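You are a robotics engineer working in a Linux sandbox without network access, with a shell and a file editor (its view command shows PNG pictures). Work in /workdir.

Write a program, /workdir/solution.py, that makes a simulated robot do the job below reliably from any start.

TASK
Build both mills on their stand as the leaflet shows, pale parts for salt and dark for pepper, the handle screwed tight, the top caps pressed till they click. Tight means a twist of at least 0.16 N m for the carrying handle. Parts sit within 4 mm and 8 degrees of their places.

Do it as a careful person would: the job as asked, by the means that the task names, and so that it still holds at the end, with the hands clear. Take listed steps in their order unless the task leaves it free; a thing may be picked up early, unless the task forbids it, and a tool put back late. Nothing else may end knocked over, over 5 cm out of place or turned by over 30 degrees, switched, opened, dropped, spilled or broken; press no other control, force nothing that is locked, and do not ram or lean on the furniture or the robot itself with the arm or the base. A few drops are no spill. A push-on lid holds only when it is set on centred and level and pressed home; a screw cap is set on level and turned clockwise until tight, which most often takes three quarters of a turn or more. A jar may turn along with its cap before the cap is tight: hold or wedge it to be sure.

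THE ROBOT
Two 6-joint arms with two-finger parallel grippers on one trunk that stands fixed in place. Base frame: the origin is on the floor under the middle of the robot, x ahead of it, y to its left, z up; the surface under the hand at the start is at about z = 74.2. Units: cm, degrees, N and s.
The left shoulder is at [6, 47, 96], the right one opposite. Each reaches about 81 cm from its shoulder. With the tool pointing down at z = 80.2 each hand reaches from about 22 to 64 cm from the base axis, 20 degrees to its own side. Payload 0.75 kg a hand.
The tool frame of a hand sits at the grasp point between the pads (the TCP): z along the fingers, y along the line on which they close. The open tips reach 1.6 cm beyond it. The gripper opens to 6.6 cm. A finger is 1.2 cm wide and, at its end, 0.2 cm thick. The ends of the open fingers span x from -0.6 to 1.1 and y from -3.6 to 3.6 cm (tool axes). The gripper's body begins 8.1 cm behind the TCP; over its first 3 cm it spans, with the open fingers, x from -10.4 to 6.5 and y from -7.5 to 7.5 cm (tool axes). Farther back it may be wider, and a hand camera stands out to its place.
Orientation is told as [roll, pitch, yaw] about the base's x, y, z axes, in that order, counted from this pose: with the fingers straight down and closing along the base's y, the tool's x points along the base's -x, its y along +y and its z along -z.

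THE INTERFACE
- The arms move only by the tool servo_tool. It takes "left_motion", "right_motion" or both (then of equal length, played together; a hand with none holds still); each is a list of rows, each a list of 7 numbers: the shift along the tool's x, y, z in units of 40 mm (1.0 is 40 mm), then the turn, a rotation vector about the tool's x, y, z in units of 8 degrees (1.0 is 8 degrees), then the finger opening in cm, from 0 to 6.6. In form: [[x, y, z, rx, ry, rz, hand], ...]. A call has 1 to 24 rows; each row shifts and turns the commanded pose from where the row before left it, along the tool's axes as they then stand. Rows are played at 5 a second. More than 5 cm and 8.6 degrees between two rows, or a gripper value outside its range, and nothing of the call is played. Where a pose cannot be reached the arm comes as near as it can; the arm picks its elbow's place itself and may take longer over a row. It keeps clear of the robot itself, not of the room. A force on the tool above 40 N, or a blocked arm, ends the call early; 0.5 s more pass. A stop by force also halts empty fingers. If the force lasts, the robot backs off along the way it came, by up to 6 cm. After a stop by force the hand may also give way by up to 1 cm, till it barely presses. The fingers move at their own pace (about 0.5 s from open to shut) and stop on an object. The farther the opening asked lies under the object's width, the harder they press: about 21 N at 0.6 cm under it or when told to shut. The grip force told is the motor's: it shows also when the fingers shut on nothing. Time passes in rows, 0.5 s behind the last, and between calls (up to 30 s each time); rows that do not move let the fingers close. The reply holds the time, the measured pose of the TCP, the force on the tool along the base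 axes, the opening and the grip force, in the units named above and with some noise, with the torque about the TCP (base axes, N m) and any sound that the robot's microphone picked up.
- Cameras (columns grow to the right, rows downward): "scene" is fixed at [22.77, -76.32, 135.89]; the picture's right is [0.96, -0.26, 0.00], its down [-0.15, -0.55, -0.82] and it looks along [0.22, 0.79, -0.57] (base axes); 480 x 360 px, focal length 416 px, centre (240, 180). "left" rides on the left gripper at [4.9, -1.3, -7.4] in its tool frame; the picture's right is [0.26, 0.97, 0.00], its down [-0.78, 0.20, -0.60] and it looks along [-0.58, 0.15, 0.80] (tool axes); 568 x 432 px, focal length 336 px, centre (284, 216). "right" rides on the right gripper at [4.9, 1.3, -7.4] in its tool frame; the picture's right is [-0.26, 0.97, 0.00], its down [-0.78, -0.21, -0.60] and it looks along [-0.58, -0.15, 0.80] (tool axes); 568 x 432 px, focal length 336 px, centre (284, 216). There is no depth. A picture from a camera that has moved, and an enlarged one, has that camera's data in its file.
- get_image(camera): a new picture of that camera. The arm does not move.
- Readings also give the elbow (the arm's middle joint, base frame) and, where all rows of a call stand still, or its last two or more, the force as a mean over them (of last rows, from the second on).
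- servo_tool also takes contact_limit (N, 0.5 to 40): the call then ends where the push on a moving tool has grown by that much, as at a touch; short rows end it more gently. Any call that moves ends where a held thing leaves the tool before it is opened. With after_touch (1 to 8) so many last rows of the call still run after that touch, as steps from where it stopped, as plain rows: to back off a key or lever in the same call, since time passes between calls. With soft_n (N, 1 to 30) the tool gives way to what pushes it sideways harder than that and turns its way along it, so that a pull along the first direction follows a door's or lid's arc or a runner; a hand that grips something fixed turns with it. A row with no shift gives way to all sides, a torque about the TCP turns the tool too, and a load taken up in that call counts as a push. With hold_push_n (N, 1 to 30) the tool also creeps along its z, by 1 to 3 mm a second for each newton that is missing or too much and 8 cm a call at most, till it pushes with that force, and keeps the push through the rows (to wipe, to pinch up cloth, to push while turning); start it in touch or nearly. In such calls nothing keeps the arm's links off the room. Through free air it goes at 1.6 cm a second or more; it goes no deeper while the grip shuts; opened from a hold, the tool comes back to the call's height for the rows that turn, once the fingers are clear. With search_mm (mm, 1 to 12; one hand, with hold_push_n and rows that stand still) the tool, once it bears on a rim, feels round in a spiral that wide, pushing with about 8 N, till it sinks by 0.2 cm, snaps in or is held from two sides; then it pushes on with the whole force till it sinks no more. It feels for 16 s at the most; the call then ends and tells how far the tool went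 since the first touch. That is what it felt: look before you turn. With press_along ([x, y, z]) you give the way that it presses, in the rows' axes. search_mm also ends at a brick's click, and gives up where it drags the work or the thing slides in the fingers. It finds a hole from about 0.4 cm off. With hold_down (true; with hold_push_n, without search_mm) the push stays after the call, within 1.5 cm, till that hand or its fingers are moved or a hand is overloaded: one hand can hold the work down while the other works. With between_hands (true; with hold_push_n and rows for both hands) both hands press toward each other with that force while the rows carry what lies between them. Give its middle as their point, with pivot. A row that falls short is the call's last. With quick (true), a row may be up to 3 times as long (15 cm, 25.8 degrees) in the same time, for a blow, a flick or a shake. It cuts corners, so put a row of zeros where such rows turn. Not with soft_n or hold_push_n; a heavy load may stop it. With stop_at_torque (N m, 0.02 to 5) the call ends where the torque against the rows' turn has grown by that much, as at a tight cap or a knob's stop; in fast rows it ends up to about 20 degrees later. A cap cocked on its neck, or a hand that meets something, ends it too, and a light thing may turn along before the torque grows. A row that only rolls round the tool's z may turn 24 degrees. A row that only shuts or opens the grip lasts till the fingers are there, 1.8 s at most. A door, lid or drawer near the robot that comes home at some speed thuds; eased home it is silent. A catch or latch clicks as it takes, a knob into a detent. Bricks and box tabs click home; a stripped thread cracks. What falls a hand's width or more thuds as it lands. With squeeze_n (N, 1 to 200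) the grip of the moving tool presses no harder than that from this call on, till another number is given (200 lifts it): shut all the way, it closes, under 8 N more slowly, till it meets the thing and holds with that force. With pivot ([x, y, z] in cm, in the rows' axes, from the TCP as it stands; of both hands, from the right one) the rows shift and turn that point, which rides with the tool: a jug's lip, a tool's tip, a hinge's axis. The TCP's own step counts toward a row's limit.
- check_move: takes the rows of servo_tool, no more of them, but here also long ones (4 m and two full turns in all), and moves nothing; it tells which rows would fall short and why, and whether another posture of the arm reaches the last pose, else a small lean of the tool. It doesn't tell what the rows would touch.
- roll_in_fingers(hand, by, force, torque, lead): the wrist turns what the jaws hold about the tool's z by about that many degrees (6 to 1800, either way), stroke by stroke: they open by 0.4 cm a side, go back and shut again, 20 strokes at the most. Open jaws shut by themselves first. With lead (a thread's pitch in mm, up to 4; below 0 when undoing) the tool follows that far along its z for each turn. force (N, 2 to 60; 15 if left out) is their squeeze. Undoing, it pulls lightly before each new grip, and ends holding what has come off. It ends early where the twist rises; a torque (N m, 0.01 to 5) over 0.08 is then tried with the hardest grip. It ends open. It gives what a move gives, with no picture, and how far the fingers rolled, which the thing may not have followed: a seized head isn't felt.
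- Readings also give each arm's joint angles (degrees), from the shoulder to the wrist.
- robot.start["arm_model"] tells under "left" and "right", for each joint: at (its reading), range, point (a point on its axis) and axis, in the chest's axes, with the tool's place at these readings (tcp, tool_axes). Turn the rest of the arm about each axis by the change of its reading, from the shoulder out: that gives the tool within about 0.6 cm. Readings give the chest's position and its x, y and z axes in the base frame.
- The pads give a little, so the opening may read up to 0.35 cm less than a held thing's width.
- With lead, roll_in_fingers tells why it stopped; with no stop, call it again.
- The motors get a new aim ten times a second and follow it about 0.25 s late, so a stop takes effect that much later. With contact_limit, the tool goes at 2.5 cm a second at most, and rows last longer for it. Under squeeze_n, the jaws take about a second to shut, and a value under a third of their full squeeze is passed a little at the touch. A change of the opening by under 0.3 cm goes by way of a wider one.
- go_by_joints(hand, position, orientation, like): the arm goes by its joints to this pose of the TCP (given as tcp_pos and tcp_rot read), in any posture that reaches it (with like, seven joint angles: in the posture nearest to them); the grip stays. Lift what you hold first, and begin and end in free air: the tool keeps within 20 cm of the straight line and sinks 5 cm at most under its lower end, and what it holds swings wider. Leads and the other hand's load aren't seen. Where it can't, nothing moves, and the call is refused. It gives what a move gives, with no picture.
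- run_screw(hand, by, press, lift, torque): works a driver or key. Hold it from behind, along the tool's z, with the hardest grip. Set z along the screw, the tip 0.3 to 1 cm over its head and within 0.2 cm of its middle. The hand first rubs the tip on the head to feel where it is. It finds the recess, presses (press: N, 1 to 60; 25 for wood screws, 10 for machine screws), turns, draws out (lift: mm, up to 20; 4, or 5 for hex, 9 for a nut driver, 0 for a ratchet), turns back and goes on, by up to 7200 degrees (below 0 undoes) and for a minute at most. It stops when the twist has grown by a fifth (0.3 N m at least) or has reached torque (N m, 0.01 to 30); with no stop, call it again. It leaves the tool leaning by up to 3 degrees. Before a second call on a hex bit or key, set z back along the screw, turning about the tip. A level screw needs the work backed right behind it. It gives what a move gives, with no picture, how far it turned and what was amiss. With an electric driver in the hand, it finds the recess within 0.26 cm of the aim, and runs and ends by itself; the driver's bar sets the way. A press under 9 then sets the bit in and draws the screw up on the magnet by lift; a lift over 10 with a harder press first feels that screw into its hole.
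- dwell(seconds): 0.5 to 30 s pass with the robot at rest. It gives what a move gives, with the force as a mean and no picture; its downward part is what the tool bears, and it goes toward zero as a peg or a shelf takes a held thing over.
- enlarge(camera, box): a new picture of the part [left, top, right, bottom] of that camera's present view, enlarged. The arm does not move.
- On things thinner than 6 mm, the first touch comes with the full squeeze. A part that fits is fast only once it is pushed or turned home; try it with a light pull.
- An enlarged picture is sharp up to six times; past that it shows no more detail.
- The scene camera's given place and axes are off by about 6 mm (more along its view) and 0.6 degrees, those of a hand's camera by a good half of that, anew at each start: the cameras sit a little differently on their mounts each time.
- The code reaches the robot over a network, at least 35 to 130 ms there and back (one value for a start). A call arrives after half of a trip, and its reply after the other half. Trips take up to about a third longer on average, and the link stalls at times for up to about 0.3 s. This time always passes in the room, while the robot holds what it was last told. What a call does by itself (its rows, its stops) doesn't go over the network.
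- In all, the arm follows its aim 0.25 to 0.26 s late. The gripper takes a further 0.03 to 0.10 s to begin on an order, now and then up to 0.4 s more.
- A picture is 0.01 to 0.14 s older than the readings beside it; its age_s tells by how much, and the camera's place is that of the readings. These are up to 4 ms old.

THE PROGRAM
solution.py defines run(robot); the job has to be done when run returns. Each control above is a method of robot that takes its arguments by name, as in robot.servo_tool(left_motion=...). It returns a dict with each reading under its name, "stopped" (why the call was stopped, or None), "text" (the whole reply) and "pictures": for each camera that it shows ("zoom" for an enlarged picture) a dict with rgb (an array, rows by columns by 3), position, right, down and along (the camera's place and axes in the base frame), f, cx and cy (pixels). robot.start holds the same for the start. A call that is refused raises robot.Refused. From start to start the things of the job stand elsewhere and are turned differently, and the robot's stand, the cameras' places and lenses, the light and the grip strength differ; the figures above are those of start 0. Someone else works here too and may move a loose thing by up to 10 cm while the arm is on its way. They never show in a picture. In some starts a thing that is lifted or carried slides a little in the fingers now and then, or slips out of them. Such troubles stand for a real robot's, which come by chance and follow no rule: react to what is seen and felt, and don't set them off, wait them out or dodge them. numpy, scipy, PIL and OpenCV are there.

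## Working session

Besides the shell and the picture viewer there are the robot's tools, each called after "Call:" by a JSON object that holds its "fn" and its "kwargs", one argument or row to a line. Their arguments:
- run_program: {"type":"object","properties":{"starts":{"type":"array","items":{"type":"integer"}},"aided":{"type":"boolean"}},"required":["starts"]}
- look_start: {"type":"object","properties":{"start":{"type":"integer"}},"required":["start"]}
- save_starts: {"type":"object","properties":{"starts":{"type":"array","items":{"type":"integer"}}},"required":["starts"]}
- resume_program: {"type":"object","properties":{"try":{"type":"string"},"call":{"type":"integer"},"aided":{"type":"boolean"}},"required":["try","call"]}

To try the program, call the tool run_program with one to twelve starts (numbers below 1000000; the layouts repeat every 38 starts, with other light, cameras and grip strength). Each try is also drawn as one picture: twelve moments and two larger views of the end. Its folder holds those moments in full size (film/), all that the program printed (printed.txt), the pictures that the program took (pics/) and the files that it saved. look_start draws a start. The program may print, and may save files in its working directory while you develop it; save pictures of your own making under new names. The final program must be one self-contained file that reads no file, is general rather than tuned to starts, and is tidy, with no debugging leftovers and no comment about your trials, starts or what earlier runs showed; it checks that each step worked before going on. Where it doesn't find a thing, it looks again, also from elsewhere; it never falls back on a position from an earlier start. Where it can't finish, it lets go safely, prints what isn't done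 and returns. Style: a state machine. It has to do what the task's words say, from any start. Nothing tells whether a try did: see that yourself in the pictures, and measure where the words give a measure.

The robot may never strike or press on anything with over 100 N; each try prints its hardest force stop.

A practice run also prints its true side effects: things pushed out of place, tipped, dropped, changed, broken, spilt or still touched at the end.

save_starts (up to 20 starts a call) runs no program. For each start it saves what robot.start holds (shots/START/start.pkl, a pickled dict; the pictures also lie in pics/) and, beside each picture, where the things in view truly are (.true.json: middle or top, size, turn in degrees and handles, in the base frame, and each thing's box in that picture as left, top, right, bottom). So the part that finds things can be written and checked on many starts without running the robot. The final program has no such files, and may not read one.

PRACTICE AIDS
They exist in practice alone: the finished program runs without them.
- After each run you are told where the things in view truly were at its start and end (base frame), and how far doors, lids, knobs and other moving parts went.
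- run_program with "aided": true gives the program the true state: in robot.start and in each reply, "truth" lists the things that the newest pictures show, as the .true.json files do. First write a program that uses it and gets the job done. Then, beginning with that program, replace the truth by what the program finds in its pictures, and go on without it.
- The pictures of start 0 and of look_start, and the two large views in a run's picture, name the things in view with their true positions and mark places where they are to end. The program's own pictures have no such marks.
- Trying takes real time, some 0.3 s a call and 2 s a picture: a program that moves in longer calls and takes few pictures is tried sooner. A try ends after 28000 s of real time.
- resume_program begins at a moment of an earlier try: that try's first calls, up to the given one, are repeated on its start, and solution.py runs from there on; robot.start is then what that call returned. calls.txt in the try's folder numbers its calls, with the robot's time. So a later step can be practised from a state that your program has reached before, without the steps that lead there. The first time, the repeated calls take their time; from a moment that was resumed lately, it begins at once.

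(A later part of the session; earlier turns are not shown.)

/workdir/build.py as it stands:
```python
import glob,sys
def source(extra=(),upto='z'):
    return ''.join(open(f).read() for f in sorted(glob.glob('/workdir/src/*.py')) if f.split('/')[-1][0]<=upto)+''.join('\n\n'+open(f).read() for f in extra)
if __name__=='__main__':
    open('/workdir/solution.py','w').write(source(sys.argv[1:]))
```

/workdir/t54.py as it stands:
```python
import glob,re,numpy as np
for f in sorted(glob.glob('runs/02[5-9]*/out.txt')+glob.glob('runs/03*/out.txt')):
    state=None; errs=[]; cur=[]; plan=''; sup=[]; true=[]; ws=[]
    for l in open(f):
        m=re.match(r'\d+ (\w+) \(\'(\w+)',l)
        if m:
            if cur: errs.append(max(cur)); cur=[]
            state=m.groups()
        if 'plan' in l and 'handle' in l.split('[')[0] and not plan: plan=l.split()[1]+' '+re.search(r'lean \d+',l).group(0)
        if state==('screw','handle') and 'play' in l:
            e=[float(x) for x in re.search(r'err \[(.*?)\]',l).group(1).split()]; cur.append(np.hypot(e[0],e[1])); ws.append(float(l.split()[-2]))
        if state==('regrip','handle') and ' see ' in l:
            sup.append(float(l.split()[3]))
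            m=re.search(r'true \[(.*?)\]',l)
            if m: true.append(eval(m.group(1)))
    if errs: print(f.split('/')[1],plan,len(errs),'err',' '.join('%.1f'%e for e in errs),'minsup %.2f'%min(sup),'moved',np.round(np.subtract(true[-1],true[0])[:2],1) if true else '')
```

```bash
cd /workdir; python3 t54.py 2>&1 | tail -40; grep "PRINT\|!!\|END" runs/032_start21/out.txt | tail -30; wc -l src/*
```

```text
026_start0 right lean 35 14 err 0.1 0.2 0.2 0.1 0.1 0.1 0.1 0.2 0.1 0.1 0.1 0.1 0.1 0.2 minsup 0.66 moved [0.1 0.1]
026_start12 right lean 35 14 err 0.1 0.2 0.2 0.1 0.1 0.1 0.1 0.2 0.2 0.2 0.1 0.1 0.1 0.1 minsup 0.69 moved [0.2 0.1]
026_start18 right lean 35 14 err 0.2 0.1 0.1 0.1 0.1 0.1 0.1 0.1 0.1 0.1 0.1 0.1 0.1 0.1 minsup 0.72 moved [-0.2  0.1]
026_start28 right lean 35 14 err 0.1 0.1 0.2 0.1 0.1 0.1 0.1 0.1 0.1 0.1 0.1 0.2 0.1 0.2 minsup 0.67 moved [0.2 0.1]
026_start3 right lean 35 14 err 0.2 0.1 0.1 0.1 0.2 0.2 0.1 0.2 0.2 0.1 0.1 0.1 0.1 0.2 minsup 0.70 moved [0.2 0.1]
026_start37 right lean 55 15 err 0.2 0.1 0.1 0.1 0.1 0.1 0.2 0.1 0.1 0.1 0.1 0.1 0.1 0.2 0.2 minsup 0.76 moved [0.  0.1]
026_start6 left lean 35 14 err 0.1 0.1 0.2 0.1 0.1 0.1 0.1 0.1 0.1 0.1 0.2 0.2 0.1 0.1 minsup 0.25 moved [-8.1 -2.4]
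026_start9 right lean 55 17 err 0.2 0.3 0.3 0.2 0.2 0.2 0.3 0.3 0.2 0.3 0.2 0.3 0.2 0.3 0.2 0.3 0.3 minsup 0.76 moved [ 0.1 -0.2]
027_start15 right lean 35 14 err 0.2 0.2 0.1 0.1 0.1 0.1 0.1 0.1 0.1 0.1 0.2 0.2 0.2 0.1 minsup 0.60 moved [0.1 0.1]
027_start18 right lean 35 14 err 0.1 0.2 0.1 0.2 0.1 0.1 0.2 0.1 0.1 0.1 0.1 0.1 0.1 0.1 minsup 0.69 moved [0.1 0.1]
027_start19 left lean 55 14 err 0.2 0.1 0.3 0.1 0.3 0.1 0.1 0.1 0.1 0.1 0.2 0.1 0.2 0.2 minsup 0.70 moved [0.1 0.1]
027_start2 right lean 35 14 err 0.1 0.2 0.1 0.1 0.1 0.1 0.1 0.1 0.2 0.1 0.1 0.1 0.1 0.2 minsup 0.68 moved [0.1 0.1]
027_start29 right lean 40 14 err 0.2 0.1 0.2 0.2 0.1 0.1 0.2 0.1 0.2 0.2 0.2 0.1 0.1 0.3 minsup 0.65 moved [0.1 0.1]
027_start30 right lean 35 15 err 0.2 0.2 0.1 0.1 0.1 0.1 0.1 0.2 0.2 0.2 0.2 0.1 0.2 0.3 0.5 minsup 0.67 moved [0.1 0.1]
027_start33 right lean 35 15 err 0.1 0.4 0.2 0.3 0.2 0.1 0.2 0.3 0.2 0.3 0.3 0.3 0.2 0.2 0.1 minsup 0.64 moved [ 0.2 -0.1]
027_start34 right lean 35 14 err 0.2 0.1 0.1 0.1 0.1 0.1 0.2 0.1 0.1 0.1 0.1 0.3 0.2 0.3 minsup 0.66 moved [0.1 0.1]
027_start36 right lean 35 14 err 0.1 0.1 0.1 0.2 0.3 0.3 0.3 0.3 0.2 0.1 0.1 0.1 0.1 0.1 minsup 0.66 moved [0.4 0. ]
027_start37 right lean 55 15 err 0.2 0.3 0.2 0.3 0.2 0.2 0.2 0.2 0.2 0.2 0.2 0.1 0.2 0.1 0.1 minsup 0.54 moved [0.1 0.1]
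029_start10 right lean 35 14 err 0.1 0.1 0.1 0.1 0.1 0.1 0.1 0.1 0.2 0.1 0.3 0.2 0.2 0.2 minsup 0.68 moved [-0.1  0. ]
029_start11 right lean 35 14 err 0.1 0.1 0.2 0.1 0.2 0.1 0.2 0.2 0.2 0.1 0.2 0.2 0.2 0.3 minsup 0.68 moved [0.1 0.1]
029_start13 right lean 35 14 err 0.2 0.1 0.1 0.2 0.2 0.1 0.1 0.1 0.1 0.2 0.1 0.2 0.1 0.2 minsup 0.64 moved [0.1 0.1]
029_start16 right lean 50 20 err 0.2 0.3 0.3 0.2 0.3 0.3 0.2 0.3 0.3 0.4 0.5 0.3 0.2 0.2 0.2 0.3 0.3 0.3 0.3 0.3 minsup 0.76 moved [0.2 0. ]
029_start17 right lean 50 14 err 0.2 0.1 0.2 0.2 0.1 0.2 0.2 0.2 0.2 0.3 0.3 0.3 0.3 0.3 minsup 0.74 moved [-0.1  0. ]
029_start18 right lean 35 14 err 0.1 0.2 0.2 0.2 0.1 0.2 0.1 0.1 0.2 0.1 0.1 0.1 0.1 0.2 minsup 0.69 moved [0.4 0.1]
029_start20 right lean 60 25 err 0.2 0.3 0.3 0.3 0.3 0.4 0.2 0.2 0.2 0.2 0.2 0.2 0.2 0.1 0.1 0.1 0.1 0.2 0.2 0.1 0.2 0.2 0.2 0.2 0.2 minsup 0.75 moved [-0.7  0.3]
029_start34 right lean 35 14 err 0.2 0.2 0.1 0.2 0.1 0.1 0.1 0.1 0.2 0.1 0.1 0.2 0.1 0.1 minsup 0.70 moved [0.  0.1]
029_start8 right lean 35 14 err 0.2 0.4 0.2 0.2 0.2 0.1 0.1 0.1 0.2 0.2 0.2 0.2 0.2 0.3 minsup 0.71 moved [0.1 0.1]
031_start14 right lean 35 14 err 0.1 0.2 0.1 0.1 0.1 0.1 0.1 0.1 0.1 0.1 0.1 0.1 0.1 0.1 minsup 0.69 moved 
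031_start21 left lean 55 17 err 0.2 0.2 0.4 0.6 1.1 1.2 1.5 1.7 1.9 2.1 1.9 2.0 2.2 0.2 0.3 0.2 0.3 minsup 0.58 moved 
032_start21  17 err 0.1 0.1 0.1 0.2 0.1 0.2 0.1 0.1 0.1 0.1 0.1 0.1 0.1 0.1 0.1 0.1 0.1 minsup 0.76 moved [0.1 0. ]
END 414 15 05:38:17
    73 src/a_base.py
   183 src/b_shapes.py
   335 src/c_vision.py
    67 src/d_kin.py
   308 src/e_arm.py
   150 src/f_plan.py
   106 src/g_find.py
   208 src/h_kit.py
   138 src/i_survey.py
   491 src/j_job.py
  2059 total
```

```bash
cd /workdir; cat src/j_job.py
```

```text
# --------------------------------------------------------------------------------------
# The job: a state machine in which each state returns the next one
# --------------------------------------------------------------------------------------

PATIENCE = 7
FASTENED = ("handle", "cap")
STATIONS, TIGHT, MOST_TURNING = 9, 0.17, 3000


class Job:
    def __init__(self, robot):
        self.rig, self.kit = Rig(robot), Kit()
        self.belief, self.arms = self.rig.belief, self.rig.arms
        self.arm, self.part, self.goal, self.grip, self.facing = self.arms[0], None, None, None, None
        self.gates, self.misses, self.watched_from = [], 0, []
        self.headings, self.twists, self.turned = [], [], 0.0
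        self.errands, self.tight, self.refuted = None, False, []
        self.troubles, self.surveyed = 0, False
        self.belief.loosen(self.kit.stand, doubt(self.kit.stand))

    def run(self):
        state = self.survey
        while state:
            state = self.advance(state)

    def advance(self, state):
        try:
            return state()
        except Trouble as trouble:
            print(f"Trouble in '{state.__name__}': {trouble}")
            self.troubles, self.surveyed = self.troubles + 1, False
            if self.part and state in (self.choose, self.approach, self.grasp):
                self.refuted.append(copy(self.part))
            return self.recover if self.troubles < PATIENCE + 4 else self.report

    # ---- Moving ----

    @property
    def obstacles(self):
        return self.kit.obstacles(self.arm.held)

    def go(self, arm, pose):
        goal = arm.posture_for(pose, 5.0)
        way = goal is not None and route(arm, goal, self.obstacles, self.rig.other(arm).room())
        if not way:
            raise Trouble(f"the {arm.side} arm has no free way")
        self.rig.play(arm, way)

    def park(self, arm):
        home = Pose([24, 33 * arm.sign, TABLE + 30], leaning(-38 * arm.sign, 15))
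        if norm(arm.tool.pose.p - home.p) > 3:
            arm.opening = OPEN
            self.go(arm, home)

    def park_both(self):
        for arm in (self.rig.other(self.arm), self.arm)[::(-1) ** self.troubles]:
            self.park(arm)

    def upright(self, base):
        """The tool's pose that holds the part upright with its base at a point."""
        return Pose(base, self.facing) @ self.part.local.inv()

    def bring_to(self, base, touching=False):
        """Take the held part straight to a point, in stages that each start from where it really got."""
        start = self.part.pose.p
        count = int(norm(base - start) / 3.0) + 1
        for k in range(count):
            self.rig.play(self.arm, line(self.arm, self.upright(start + (base - start) * (k + 1) / count), 0.4), touching)

    def round_handle(self, heading, height):
        """The tool's pose at the handle's knob."""
        return Pose(self.goal.point + UP * height, turn_z(heading)) @ (self.part.local.inv() if self.arm.held else self.grip)

    def swing_to(self, heading, height, touching=False):
        """Take the tool round the handle's axis; how far aside of its aim it ends."""
        arm = self.arm
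        now = bearing(arm.tool.pose.R @ self.round_handle(0, 0).R[0])
        headings = np.linspace(now, heading, int(abs(heading - now) / (4 if touching else 7)) + 2)[1:]
        poses = [self.round_handle(h, height) for h in headings]
        self.rig.play(arm, postures_for(arm, poses), touching)
        return norm((arm.tool.pose.p - poses[-1].p)[:2])

    def attach(self, thing, parent, covariance):
        thing.local, thing.parent = parent.pose.inv() @ thing.pose if parent else thing.pose, parent
        self.belief.loosen(thing, covariance, keep=0)

    def let_go(self, opening):
        arm, held = self.arm, self.arm.held
        arm.held = None
        if held:
            self.attach(held, self.kit.stand if self.goal.step else None, deviations(0.1, 0.15, 1.0, 0.01))
        self.rig.ease(arm)
        self.rig.grip(arm, opening)

    # ---- Seeing ----

    def views(self, focus, size):
        """Pictures from the working hand, and enlarged ones from each other camera that can see a point."""
        others = [self.rig.other(self.arm).camera, self.rig.scene]
        return [self.rig.look(self.arm.camera)] + [self.rig.look(camera, focus, size) for camera in others if self.rig.sees(camera, focus)]

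    def observe(self, pictures, subjects):
        """Fit the belief to pictures, with ever more doubt till they bear the subjects out; how well they do."""
        things, saved, best = self.kit.things, self.belief.saved(), (-np.inf,)
        held = self.arm.held
        for scale, slide in [(1, None), (3, None), (8, None)] + [(4, slide) for slide in SLIDES if held in subjects]:
            self.belief.restore(saved)
            if slide:
                held.local = slid(held, *slide)
            for thing in subjects:
                self.belief.loosen(thing, scale ** 2 * doubt(thing))
            for arm in self.arms:
                self.belief.loosen(arm.tool, (scale - 1) ** 2 * DRIFT_DOUBT)
            self.belief.fit(pictures, things)
            of_things = [support(pictures, [thing], things) for thing in subjects]
            shares = of_things + [support([picture], subjects, things, CLEAR) for picture in pictures]
            worth = np.mean(shares) + min(shares) - 0.1 * np.log(scale)
            if worth > best[0]:
                best = (worth, min(of_things), self.belief.saved())
            if min(shares) >= CLEAR:
                break
        self.belief.restore(best[2])
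        for picture in pictures:
            picture.pose = picture.camera.pose
        return best[1]

    def confirm(self, pictures):
        """Make sure that the part is where it is believed to be."""
        if self.observe(pictures, [self.part]) < PRESENT - 0.02 * self.troubles:
            raise Trouble(f"the {self.part.kind} is not seen where it should be")

    def follow_knob(self):
        """The stand may creep while the handle is turned: see where the knob is now, and turn round that place."""
        self.belief.loosen(self.kit.stand, deviations(0.2, 0, 0, 0.5))
        self.confirm([self.rig.look(self.arm.camera)])
        self.goal = self.goal._replace(point=np.r_[self.part.top[:2], self.kit.seat(self.goal.step)[2]])
        self.rig.rest()

    def close_ups(self, focus, size):
        """Enlarged pictures of a point from several sides, taken from high above the table."""
        yield self.rig.look(self.rig.scene, focus, size)
        for arm in self.arms:
            for change in (-30, 0, 30):
                heading = bearing(focus - arm.kinematics.shoulder) + change
                poses = [viewing(arm, focus, heading, slope, 32 / np.sin(np.radians(slope))) for slope in (56, 48, 41)]
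                for pose in [pose for pose in poses if arm.posture_for(pose, 5.0) is not None][:1]:
                    self.go(arm, pose)
                    yield self.rig.look(arm.camera, focus, size)
            self.park(arm)

    def likeness(self, picture, thing):
        """How well a picture can be made to show a thing; the belief stays as it is."""
        things, saved = self.kit.things + [thing], self.belief.saved()
        self.belief.fit([picture], things)
        share = support([picture], [thing], things)
        self.belief.restore(saved)
        return share

    def bears_out(self, thing):
        """Whether close-ups show a thing that the survey has only hinted at."""
        self.belief.loosen(thing, 2 * doubt(thing) + deviations(0, 0.06, np.degrees(0.06 / thing.shape.radius), 0))
        shares = [self.likeness(picture, thing) for picture in self.close_ups(thing.middle, 5 + thing.shape.height / 2)]
        self.belief.forget(thing)
        return np.median([share for share in shares if share] or 0) > CLEAR - 0.01 * (2 + self.troubles)

    def watch(self, focus):
        """Bring the idle hand's camera to where it sees a point across the other view of it."""
        worker, arm = self.arm, self.rig.other(self.arm)
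        busy = np.vstack([worker.spheres(), worker.spheres()[:-LINKS] - np.r_[UP * (self.part.pose.p - self.goal.point), 0]])
        overhead = self.part.kind == "handle"
        other_eye = (self.rig.scene if overhead else worker.camera).pose.p
        screens = self.kit.obstacles(self.part, *self.goal.near)
        choices = []
        for change, slope, distance in product(range(-60, 61, 15), (15, 28, 42), (22, 29)):
            heading = bearing(focus - arm.kinematics.shoulder) + change
            pose = viewing(arm, focus, heading, slope, distance)
            q = arm.posture_for(pose)
            if q is None:
                continue
            spheres, sight = arm.spheres(q), sight_line(focus, pose.out(arm.camera.local.p))
            if gaps(spheres, self.obstacles).min() < 2 or arm_gap(spheres, busy) < 4:
                continue
            free = min(gaps(sight, screens).min(), arm_gap(sight[1:], worker.spheres()) + 1)
            across = abs(np.sin(np.radians(abs(heading - bearing(focus - other_eye)) - 10)))
            hiding = overhead and arm_gap(sight_line(focus, other_eye), spheres) < 1.5
            tried = any(abs(heading - earlier) < 25 for earlier in self.watched_from)
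            choices.append((3 * across + 0.6 * min(free, 2.5) - 0.03 * distance - abs(slope - 25) / 40 - abs(change) / 120
                            - 2 * hiding - 3 * tried, heading, pose))
        for _, heading, pose in sorted(choices, key=lambda choice: -choice[0])[:6]:
            way = route(arm, arm.posture_for(pose), self.obstacles, worker.room())
            if way:
                self.watched_from.append(heading)
                return self.rig.play(arm, way)

    def tour(self):
        """Pictures from each hand's round over the table, and of each tile when the arms hid least of it from the scene camera."""
        rig, pictures, tiles = self.rig, [], dict.fromkeys(TILES, (-1, None))
        aside = min(self.troubles, 1) * turn_z(140 * self.troubles)[0]

        def overlook():
            for tile in TILES:
                focus = np.r_[tile, TABLE + 3] + aside
                free = np.mean([rig.sees(rig.scene, focus + shift) for shift in lattice(14, 7)])
                if free > tiles[tile][0] + 0.1:
                    tiles[tile] = free, rig.look(rig.scene, focus, 14)

        overlook()
        for arm in self.arms:
            for x, y, heading, slope in VIEWS:
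                pose = viewing(arm, [x, y * arm.sign, TABLE] + 3 * aside, (heading + 12 * aside[0]) * arm.sign, slope, 38)
                if arm.posture_for(pose, 5.0) is not None:
                    self.go(arm, pose)
                    pictures.append(rig.look(arm.camera))
                    overlook()
            self.park(arm)
        return [picture for _, picture in tiles.values()] + pictures

    # ---- States ----

    def survey(self):
        """Look over the table from many places, from other ones after trouble, and find the kit."""
        kit = self.kit
        self.park_both()
        if self.troubles >= PATIENCE:
            return self.report
        known, kit.surroundings = kit.surroundings.places, Surroundings()
        try:
            survey = Survey(self.rig, kit, self.tour())
            survey.find_fingers()
            survey.find_stand()
            survey.find_parts(self.part, 12 * (1 + self.troubles // 3), self.refuted, self.bears_out)
            known = np.vstack([known, [thing.pose.p[:2] for thing in kit.things]])
        finally:
            kit.surroundings = Surroundings(known)
        self.errands, self.surveyed = None, True
        return self.choose

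    def choose(self):
        """Settle which part is taken next, by which hand and how."""
        kit = self.kit
        if not kit.todo:
            return self.finish
        if not self.surveyed or self.troubles >= PATIENCE:
            return self.survey
        step, part = kit.todo[0], kit.part_for(kit.todo[0])
        self.part = part
        if part is None:
            raise Trouble(f"no {step.kind} is found")
        for kit.surroundings.rim in Surroundings.RIMS:
            direct = kit.plan_step(self.arms)
            if self.errands is None or direct.cost > EASY:
                self.errands = kit.errands(self.arms)
            asides = (kit.plan_aside(self.arms, thing) for thing, due in self.errands.items() if due == step)
            plan = next(filter(None, asides), direct)
            if plan.cost < np.inf:
                _, self.part, self.goal, self.arm, self.grip, self.facing = plan
                return self.approach
        raise Trouble(f"no hand can take the {step.kind}")

    def grasp_pose(self):
        return Pose(self.part.pose.p, self.facing) @ self.grip

    def approach(self):
        """Come up to the part, and see at two distances that it is still there."""
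        arm, part, planned = self.arm, self.part, self.part.pose.p
        self.park(self.rig.other(arm))
        arm.opening = opening_for(part.kind)
        self.go(arm, backed(self.grasp_pose(), 6.5))
        for distance in (2.5, None):
            self.confirm([self.rig.look(arm.camera)])
            if norm(part.pose.p - planned) > 0.6:
                return self.withdraw
            if distance:
                self.rig.play(arm, line(arm, backed(self.grasp_pose(), distance)))
        return self.inspect if self.is_done() else self.grasp

    def withdraw(self):
        """Draw back from a part that is not where the grip was planned."""
        self.troubles, self.errands = self.troubles + 1, None
        self.rig.play(self.arm, line(self.arm, backed(self.arm.tool.pose, 3)))
        return self.choose

    def grasp(self):
        arm, part, pose = self.arm, self.part, self.grasp_pose()
        self.rig.rest()
        self.rig.play(arm, line(arm, pose))
        self.rig.settle(arm, pose, HANDLING[part.kind].contact, across=0.15, height=0.12)
        self.rig.grip(arm, 0)
        width = grip_width(part.kind)
        if abs(arm.width + 0.15 - width) > min(0.6, width / 2):
            raise Trouble(f"the fingers shut to {arm.width:.1f} cm on the {part.kind}")
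        threaded, lift = self.goal.step and self.kit.is_threaded(part, self.goal.step), lift_for(part)
        part.local, part.parent = Pose(part.pose.p, self.facing), None
        self.attach(part, arm.tool, np.diag(np.r_[0.15, 0.06, 0.15, np.radians([1.0, 2.0, 1.0])] ** 2))
        part.local.p[1] = 0
        arm.held, arm.held_width = part, arm.width
        self.gates, self.misses = HANDLING[part.kind].gates[bool(threaded):] if self.goal.step else [], 0
        if threaded:
            self.facing = turn_z(bearing(self.facing[:, 0]))
            return self.align if self.gates else self.lower
        self.rig.play(arm, line(arm, lifted(arm.tool.pose, lift)))
        return self.carry

    def carry(self):
        part, goal = self.part, self.goal
        cost, frame = self.kit.placing(self.arm, part, part.local.inv(), goal)
        if cost == np.inf:
            cost, frame = self.kit.placing(self.arm, part, self.grip, goal)
        self.facing = frame.R
        self.go(self.arm, self.upright(goal.point + UP * (goal.rise + 0.8)))
        if self.gates:
            return self.align
        self.confirm(self.views(part.middle, 8))
        return self.lower

    def gate(self):
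        """The thing that forms the next narrow place, and the middle of that place."""
        return self.kit.guide(self.goal.step, self.gates[0]), self.kit.gate_point(self.goal.step, self.gates[0])

    def align(self):
        """Hold the part just above the next narrow place, and centre it by sight."""
        arm, part, play = self.arm, self.part, self.gates[0].play
        guide, point = self.gate()
        self.bring_to(point + UP * 1.6)
        if not self.misses:
            self.watched_from = []
        if self.misses != 1:
            self.watch(point + UP)
        for thing in self.goal.near:
            self.belief.loosen(thing, doubt(thing))
        for _ in range(4):
            before = self.gate()[1] - part.pose.p
            pictures = self.views(self.gate()[1] + UP, 4.5 + self.misses)
            if self.observe(pictures, [part, guide]) < PRESENT - 0.015 * (self.misses + self.troubles):
                return self.missed("is not seen clearly")
            change = norm(self.gate()[1] - part.pose.p - before)
            self.rig.rest()
            self.rig.settle(arm, self.upright(self.gate()[1] + UP * 0.5), part.local.p, across=play)
            if change < 0.15 + play:
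                break
        return self.thread

    def missed(self, how):
        self.misses += 1
        if self.misses > 4:
            self.bring_to(self.gate()[1] + UP * 2)
            raise Trouble(f"the {self.part.kind} {how}")
        return self.align

    def thread(self):
        """Lower the part through the narrow place, and check that it has passed."""
        part, (guide, point) = self.part, self.gate()
        self.bring_to(point - UP * min(1.1, point[2] - self.goal.point[2] + 0.4), touching=True)
        if part.pose.p[2] < point[2] - 0.28 and (part.kind in FASTENED or part.pose.p[2] > self.goal.point[2] + 1.5):
            self.observe(self.views(point, 4.5), [part])
        off = part.pose.p - self.gate()[1]
        if (off[2] > -0.28 or norm(off[:2]) > self.gates[0].play + 0.6 or part.tilt > 10) and not self.has_clicked():
            return self.missed("does not go on")
        self.gates = self.gates[1:]
        if self.gates:
            self.misses = 0
        return self.align if self.gates else self.lower

    def lower(self):
        part, seat = self.part, self.goal.point
        guide = self.goal.step and self.kit.guide(self.goal.step, HANDLING[part.kind].gates[-1])
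        if guide:
            seat = self.kit.seat(self.goal.step) if guide is self.kit.stand else guide.pose.out(UP * (seat[2] - guide.pose.p[2]))
            self.goal = self.goal._replace(point=seat)
        if part.pose.p[2] > seat[2] + 1.5:
            self.bring_to(seat + UP)
        if guide and part.kind in FASTENED:
            return self.engage if part.kind == "handle" else self.press
        if part.pose.p[2] > seat[2] + 0.15:
            self.bring_to(seat - UP * 0.3, touching=True)
        return self.release

    def engage(self):
        """Give the handle its first part turn on the stud."""
        self.park(self.rig.other(self.arm))
        low, high = sweep(self.arm, self.goal.point, self.grip, self.obstacles, opening_for("handle"))
        if high - low < 25:
            raise Trouble("there is no room to turn the handle")
        self.headings, self.twists = np.linspace(high, low, STATIONS + 1), []
        self.swing_to(low, 0.1, touching=True)
        return self.regrip

    def regrip(self):
        """Swing back for the next stroke. The first runs with open fingers, to learn the joints' own friction."""
        self.let_go(opening_for("handle"))
        self.follow_knob()
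        self.swing_to(self.headings[0], 0.25)
        self.follow_knob()
        self.rig.settle(self.arm, self.round_handle(self.headings[0], 0.25), PAD, across=0.15, height=0.3)
        if self.twists:
            self.rig.grip(self.arm, 0)
            if self.arm.width < grip_width("handle") - 0.8:
                raise Trouble("the fingers missed the handle")
        return self.screw

    def screw(self):
        """One clockwise stroke; at each station the twist is compared with what it was there in the earlier strokes."""
        twists, extra = [], []
        for k, heading in enumerate(self.headings[1:]):
            aside = self.swing_to(heading, -0.05, touching=True)
            twists.append(self.rig.reply[self.arm.side + "_ft_torque"][2])
            if self.twists:
                self.turned += self.headings[k] - heading
                if aside > 0.7:
                    break
                extra.append(twists[k] - np.median([stroke[k] for stroke in self.twists]))
            if self.turned > 400 and sum(extra[-3:]) > 3 * TIGHT and sum(twist > TIGHT for twist in extra[-3:]) > 1:
                self.tight = True
                self.belief.loosen(self.part, deviations(0, 0.3, 0, 0))
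                return self.release
        else:
            self.twists.append(twists)
        if self.turned > MOST_TURNING:
            self.turned = 0.0
            raise Trouble("the handle turns without getting tight")
        return self.regrip

    def press(self):
        """Push the cap down, harder each time, till it clicks."""
        for depth in (0.4, 0.8, 1.2, 1.6):
            if not self.has_clicked():
                self.bring_to(self.goal.point - UP * depth, touching=True)
        self.rig.rest()
        if self.has_clicked():
            return self.release
        self.gates = HANDLING["cap"].gates
        return self.missed("does not click")

    def has_clicked(self):
        return self.part.kind == "cap" and "snap" in self.rig.heard

    def release(self):
        arm, pose = self.arm, self.arm.tool.pose
        self.let_go(opening_for(self.part.kind))
        self.rig.play(arm, line(arm, backed(pose, 4)))
        return self.inspect

    def is_done(self):
        step = self.goal.step
        return step and self.kit.is_seated(self.part, step) and {"handle": self.tight, "cap": self.has_clicked()}.get(step.kind, True)

    def inspect(self):
        """See that the part is where it belongs before it counts as done."""
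        part, step = self.part, self.goal.step
        self.confirm(self.views(part.middle, 8))
        if not step:
            self.errands = {thing: due for thing, due in (self.errands or {}).items() if thing is not part}
        elif self.is_done():
            if not part.parent:
                self.attach(part, self.kit.stand, doubt(part))
            self.kit.mount(part)
            self.troubles, self.part, self.rig.heard = 0, None, ""
        else:
            raise Trouble(f"the {part.kind} is not home")
        return self.choose

    def recover(self):
        """Set down or let go whatever is held, and draw back."""
        arm, part = self.arm, self.part
        self.rig.rest()
        on_its_way = arm.held and not (self.goal.step and self.kit.is_threaded(part, self.goal.step))
        if on_its_way and arm.holds() and self.troubles < PATIENCE + 2:
            goals = self.kit.free_spots(part)
            costs = [self.kit.placing(arm, part, part.local.inv(), goal)[0] + k for k, goal in enumerate(goals)]
            if min(costs, default=np.inf) < np.inf:
                self.goal, self.gates = goals[int(np.argmin(costs))], []
                return self.carry
        if arm.held or arm.opening == 0:
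            self.let_go(opening_for(part.kind))
        if part and part.distance(arm.tool.pose.p[None]) < 3:
            self.rig.play(arm, line(arm, backed(arm.tool.pose, 4)))
        return self.survey if self.kit.todo else self.finish

    def finish(self):
        self.park_both()
        return self.report

    def report(self):
        left = [f"{step.mill} {step.kind}" if step.mill else step.kind for step in self.kit.todo]
        print("Not done: " + ", ".join(left) if left else "Both mills are built, the handle is tight and the caps have clicked.")


def run(robot):
    Job(robot).run()
```

```bash
cd /workdir; python3 build.py exp/debug.py; wc -l solution.py
```

```text
2156 solution.py
```

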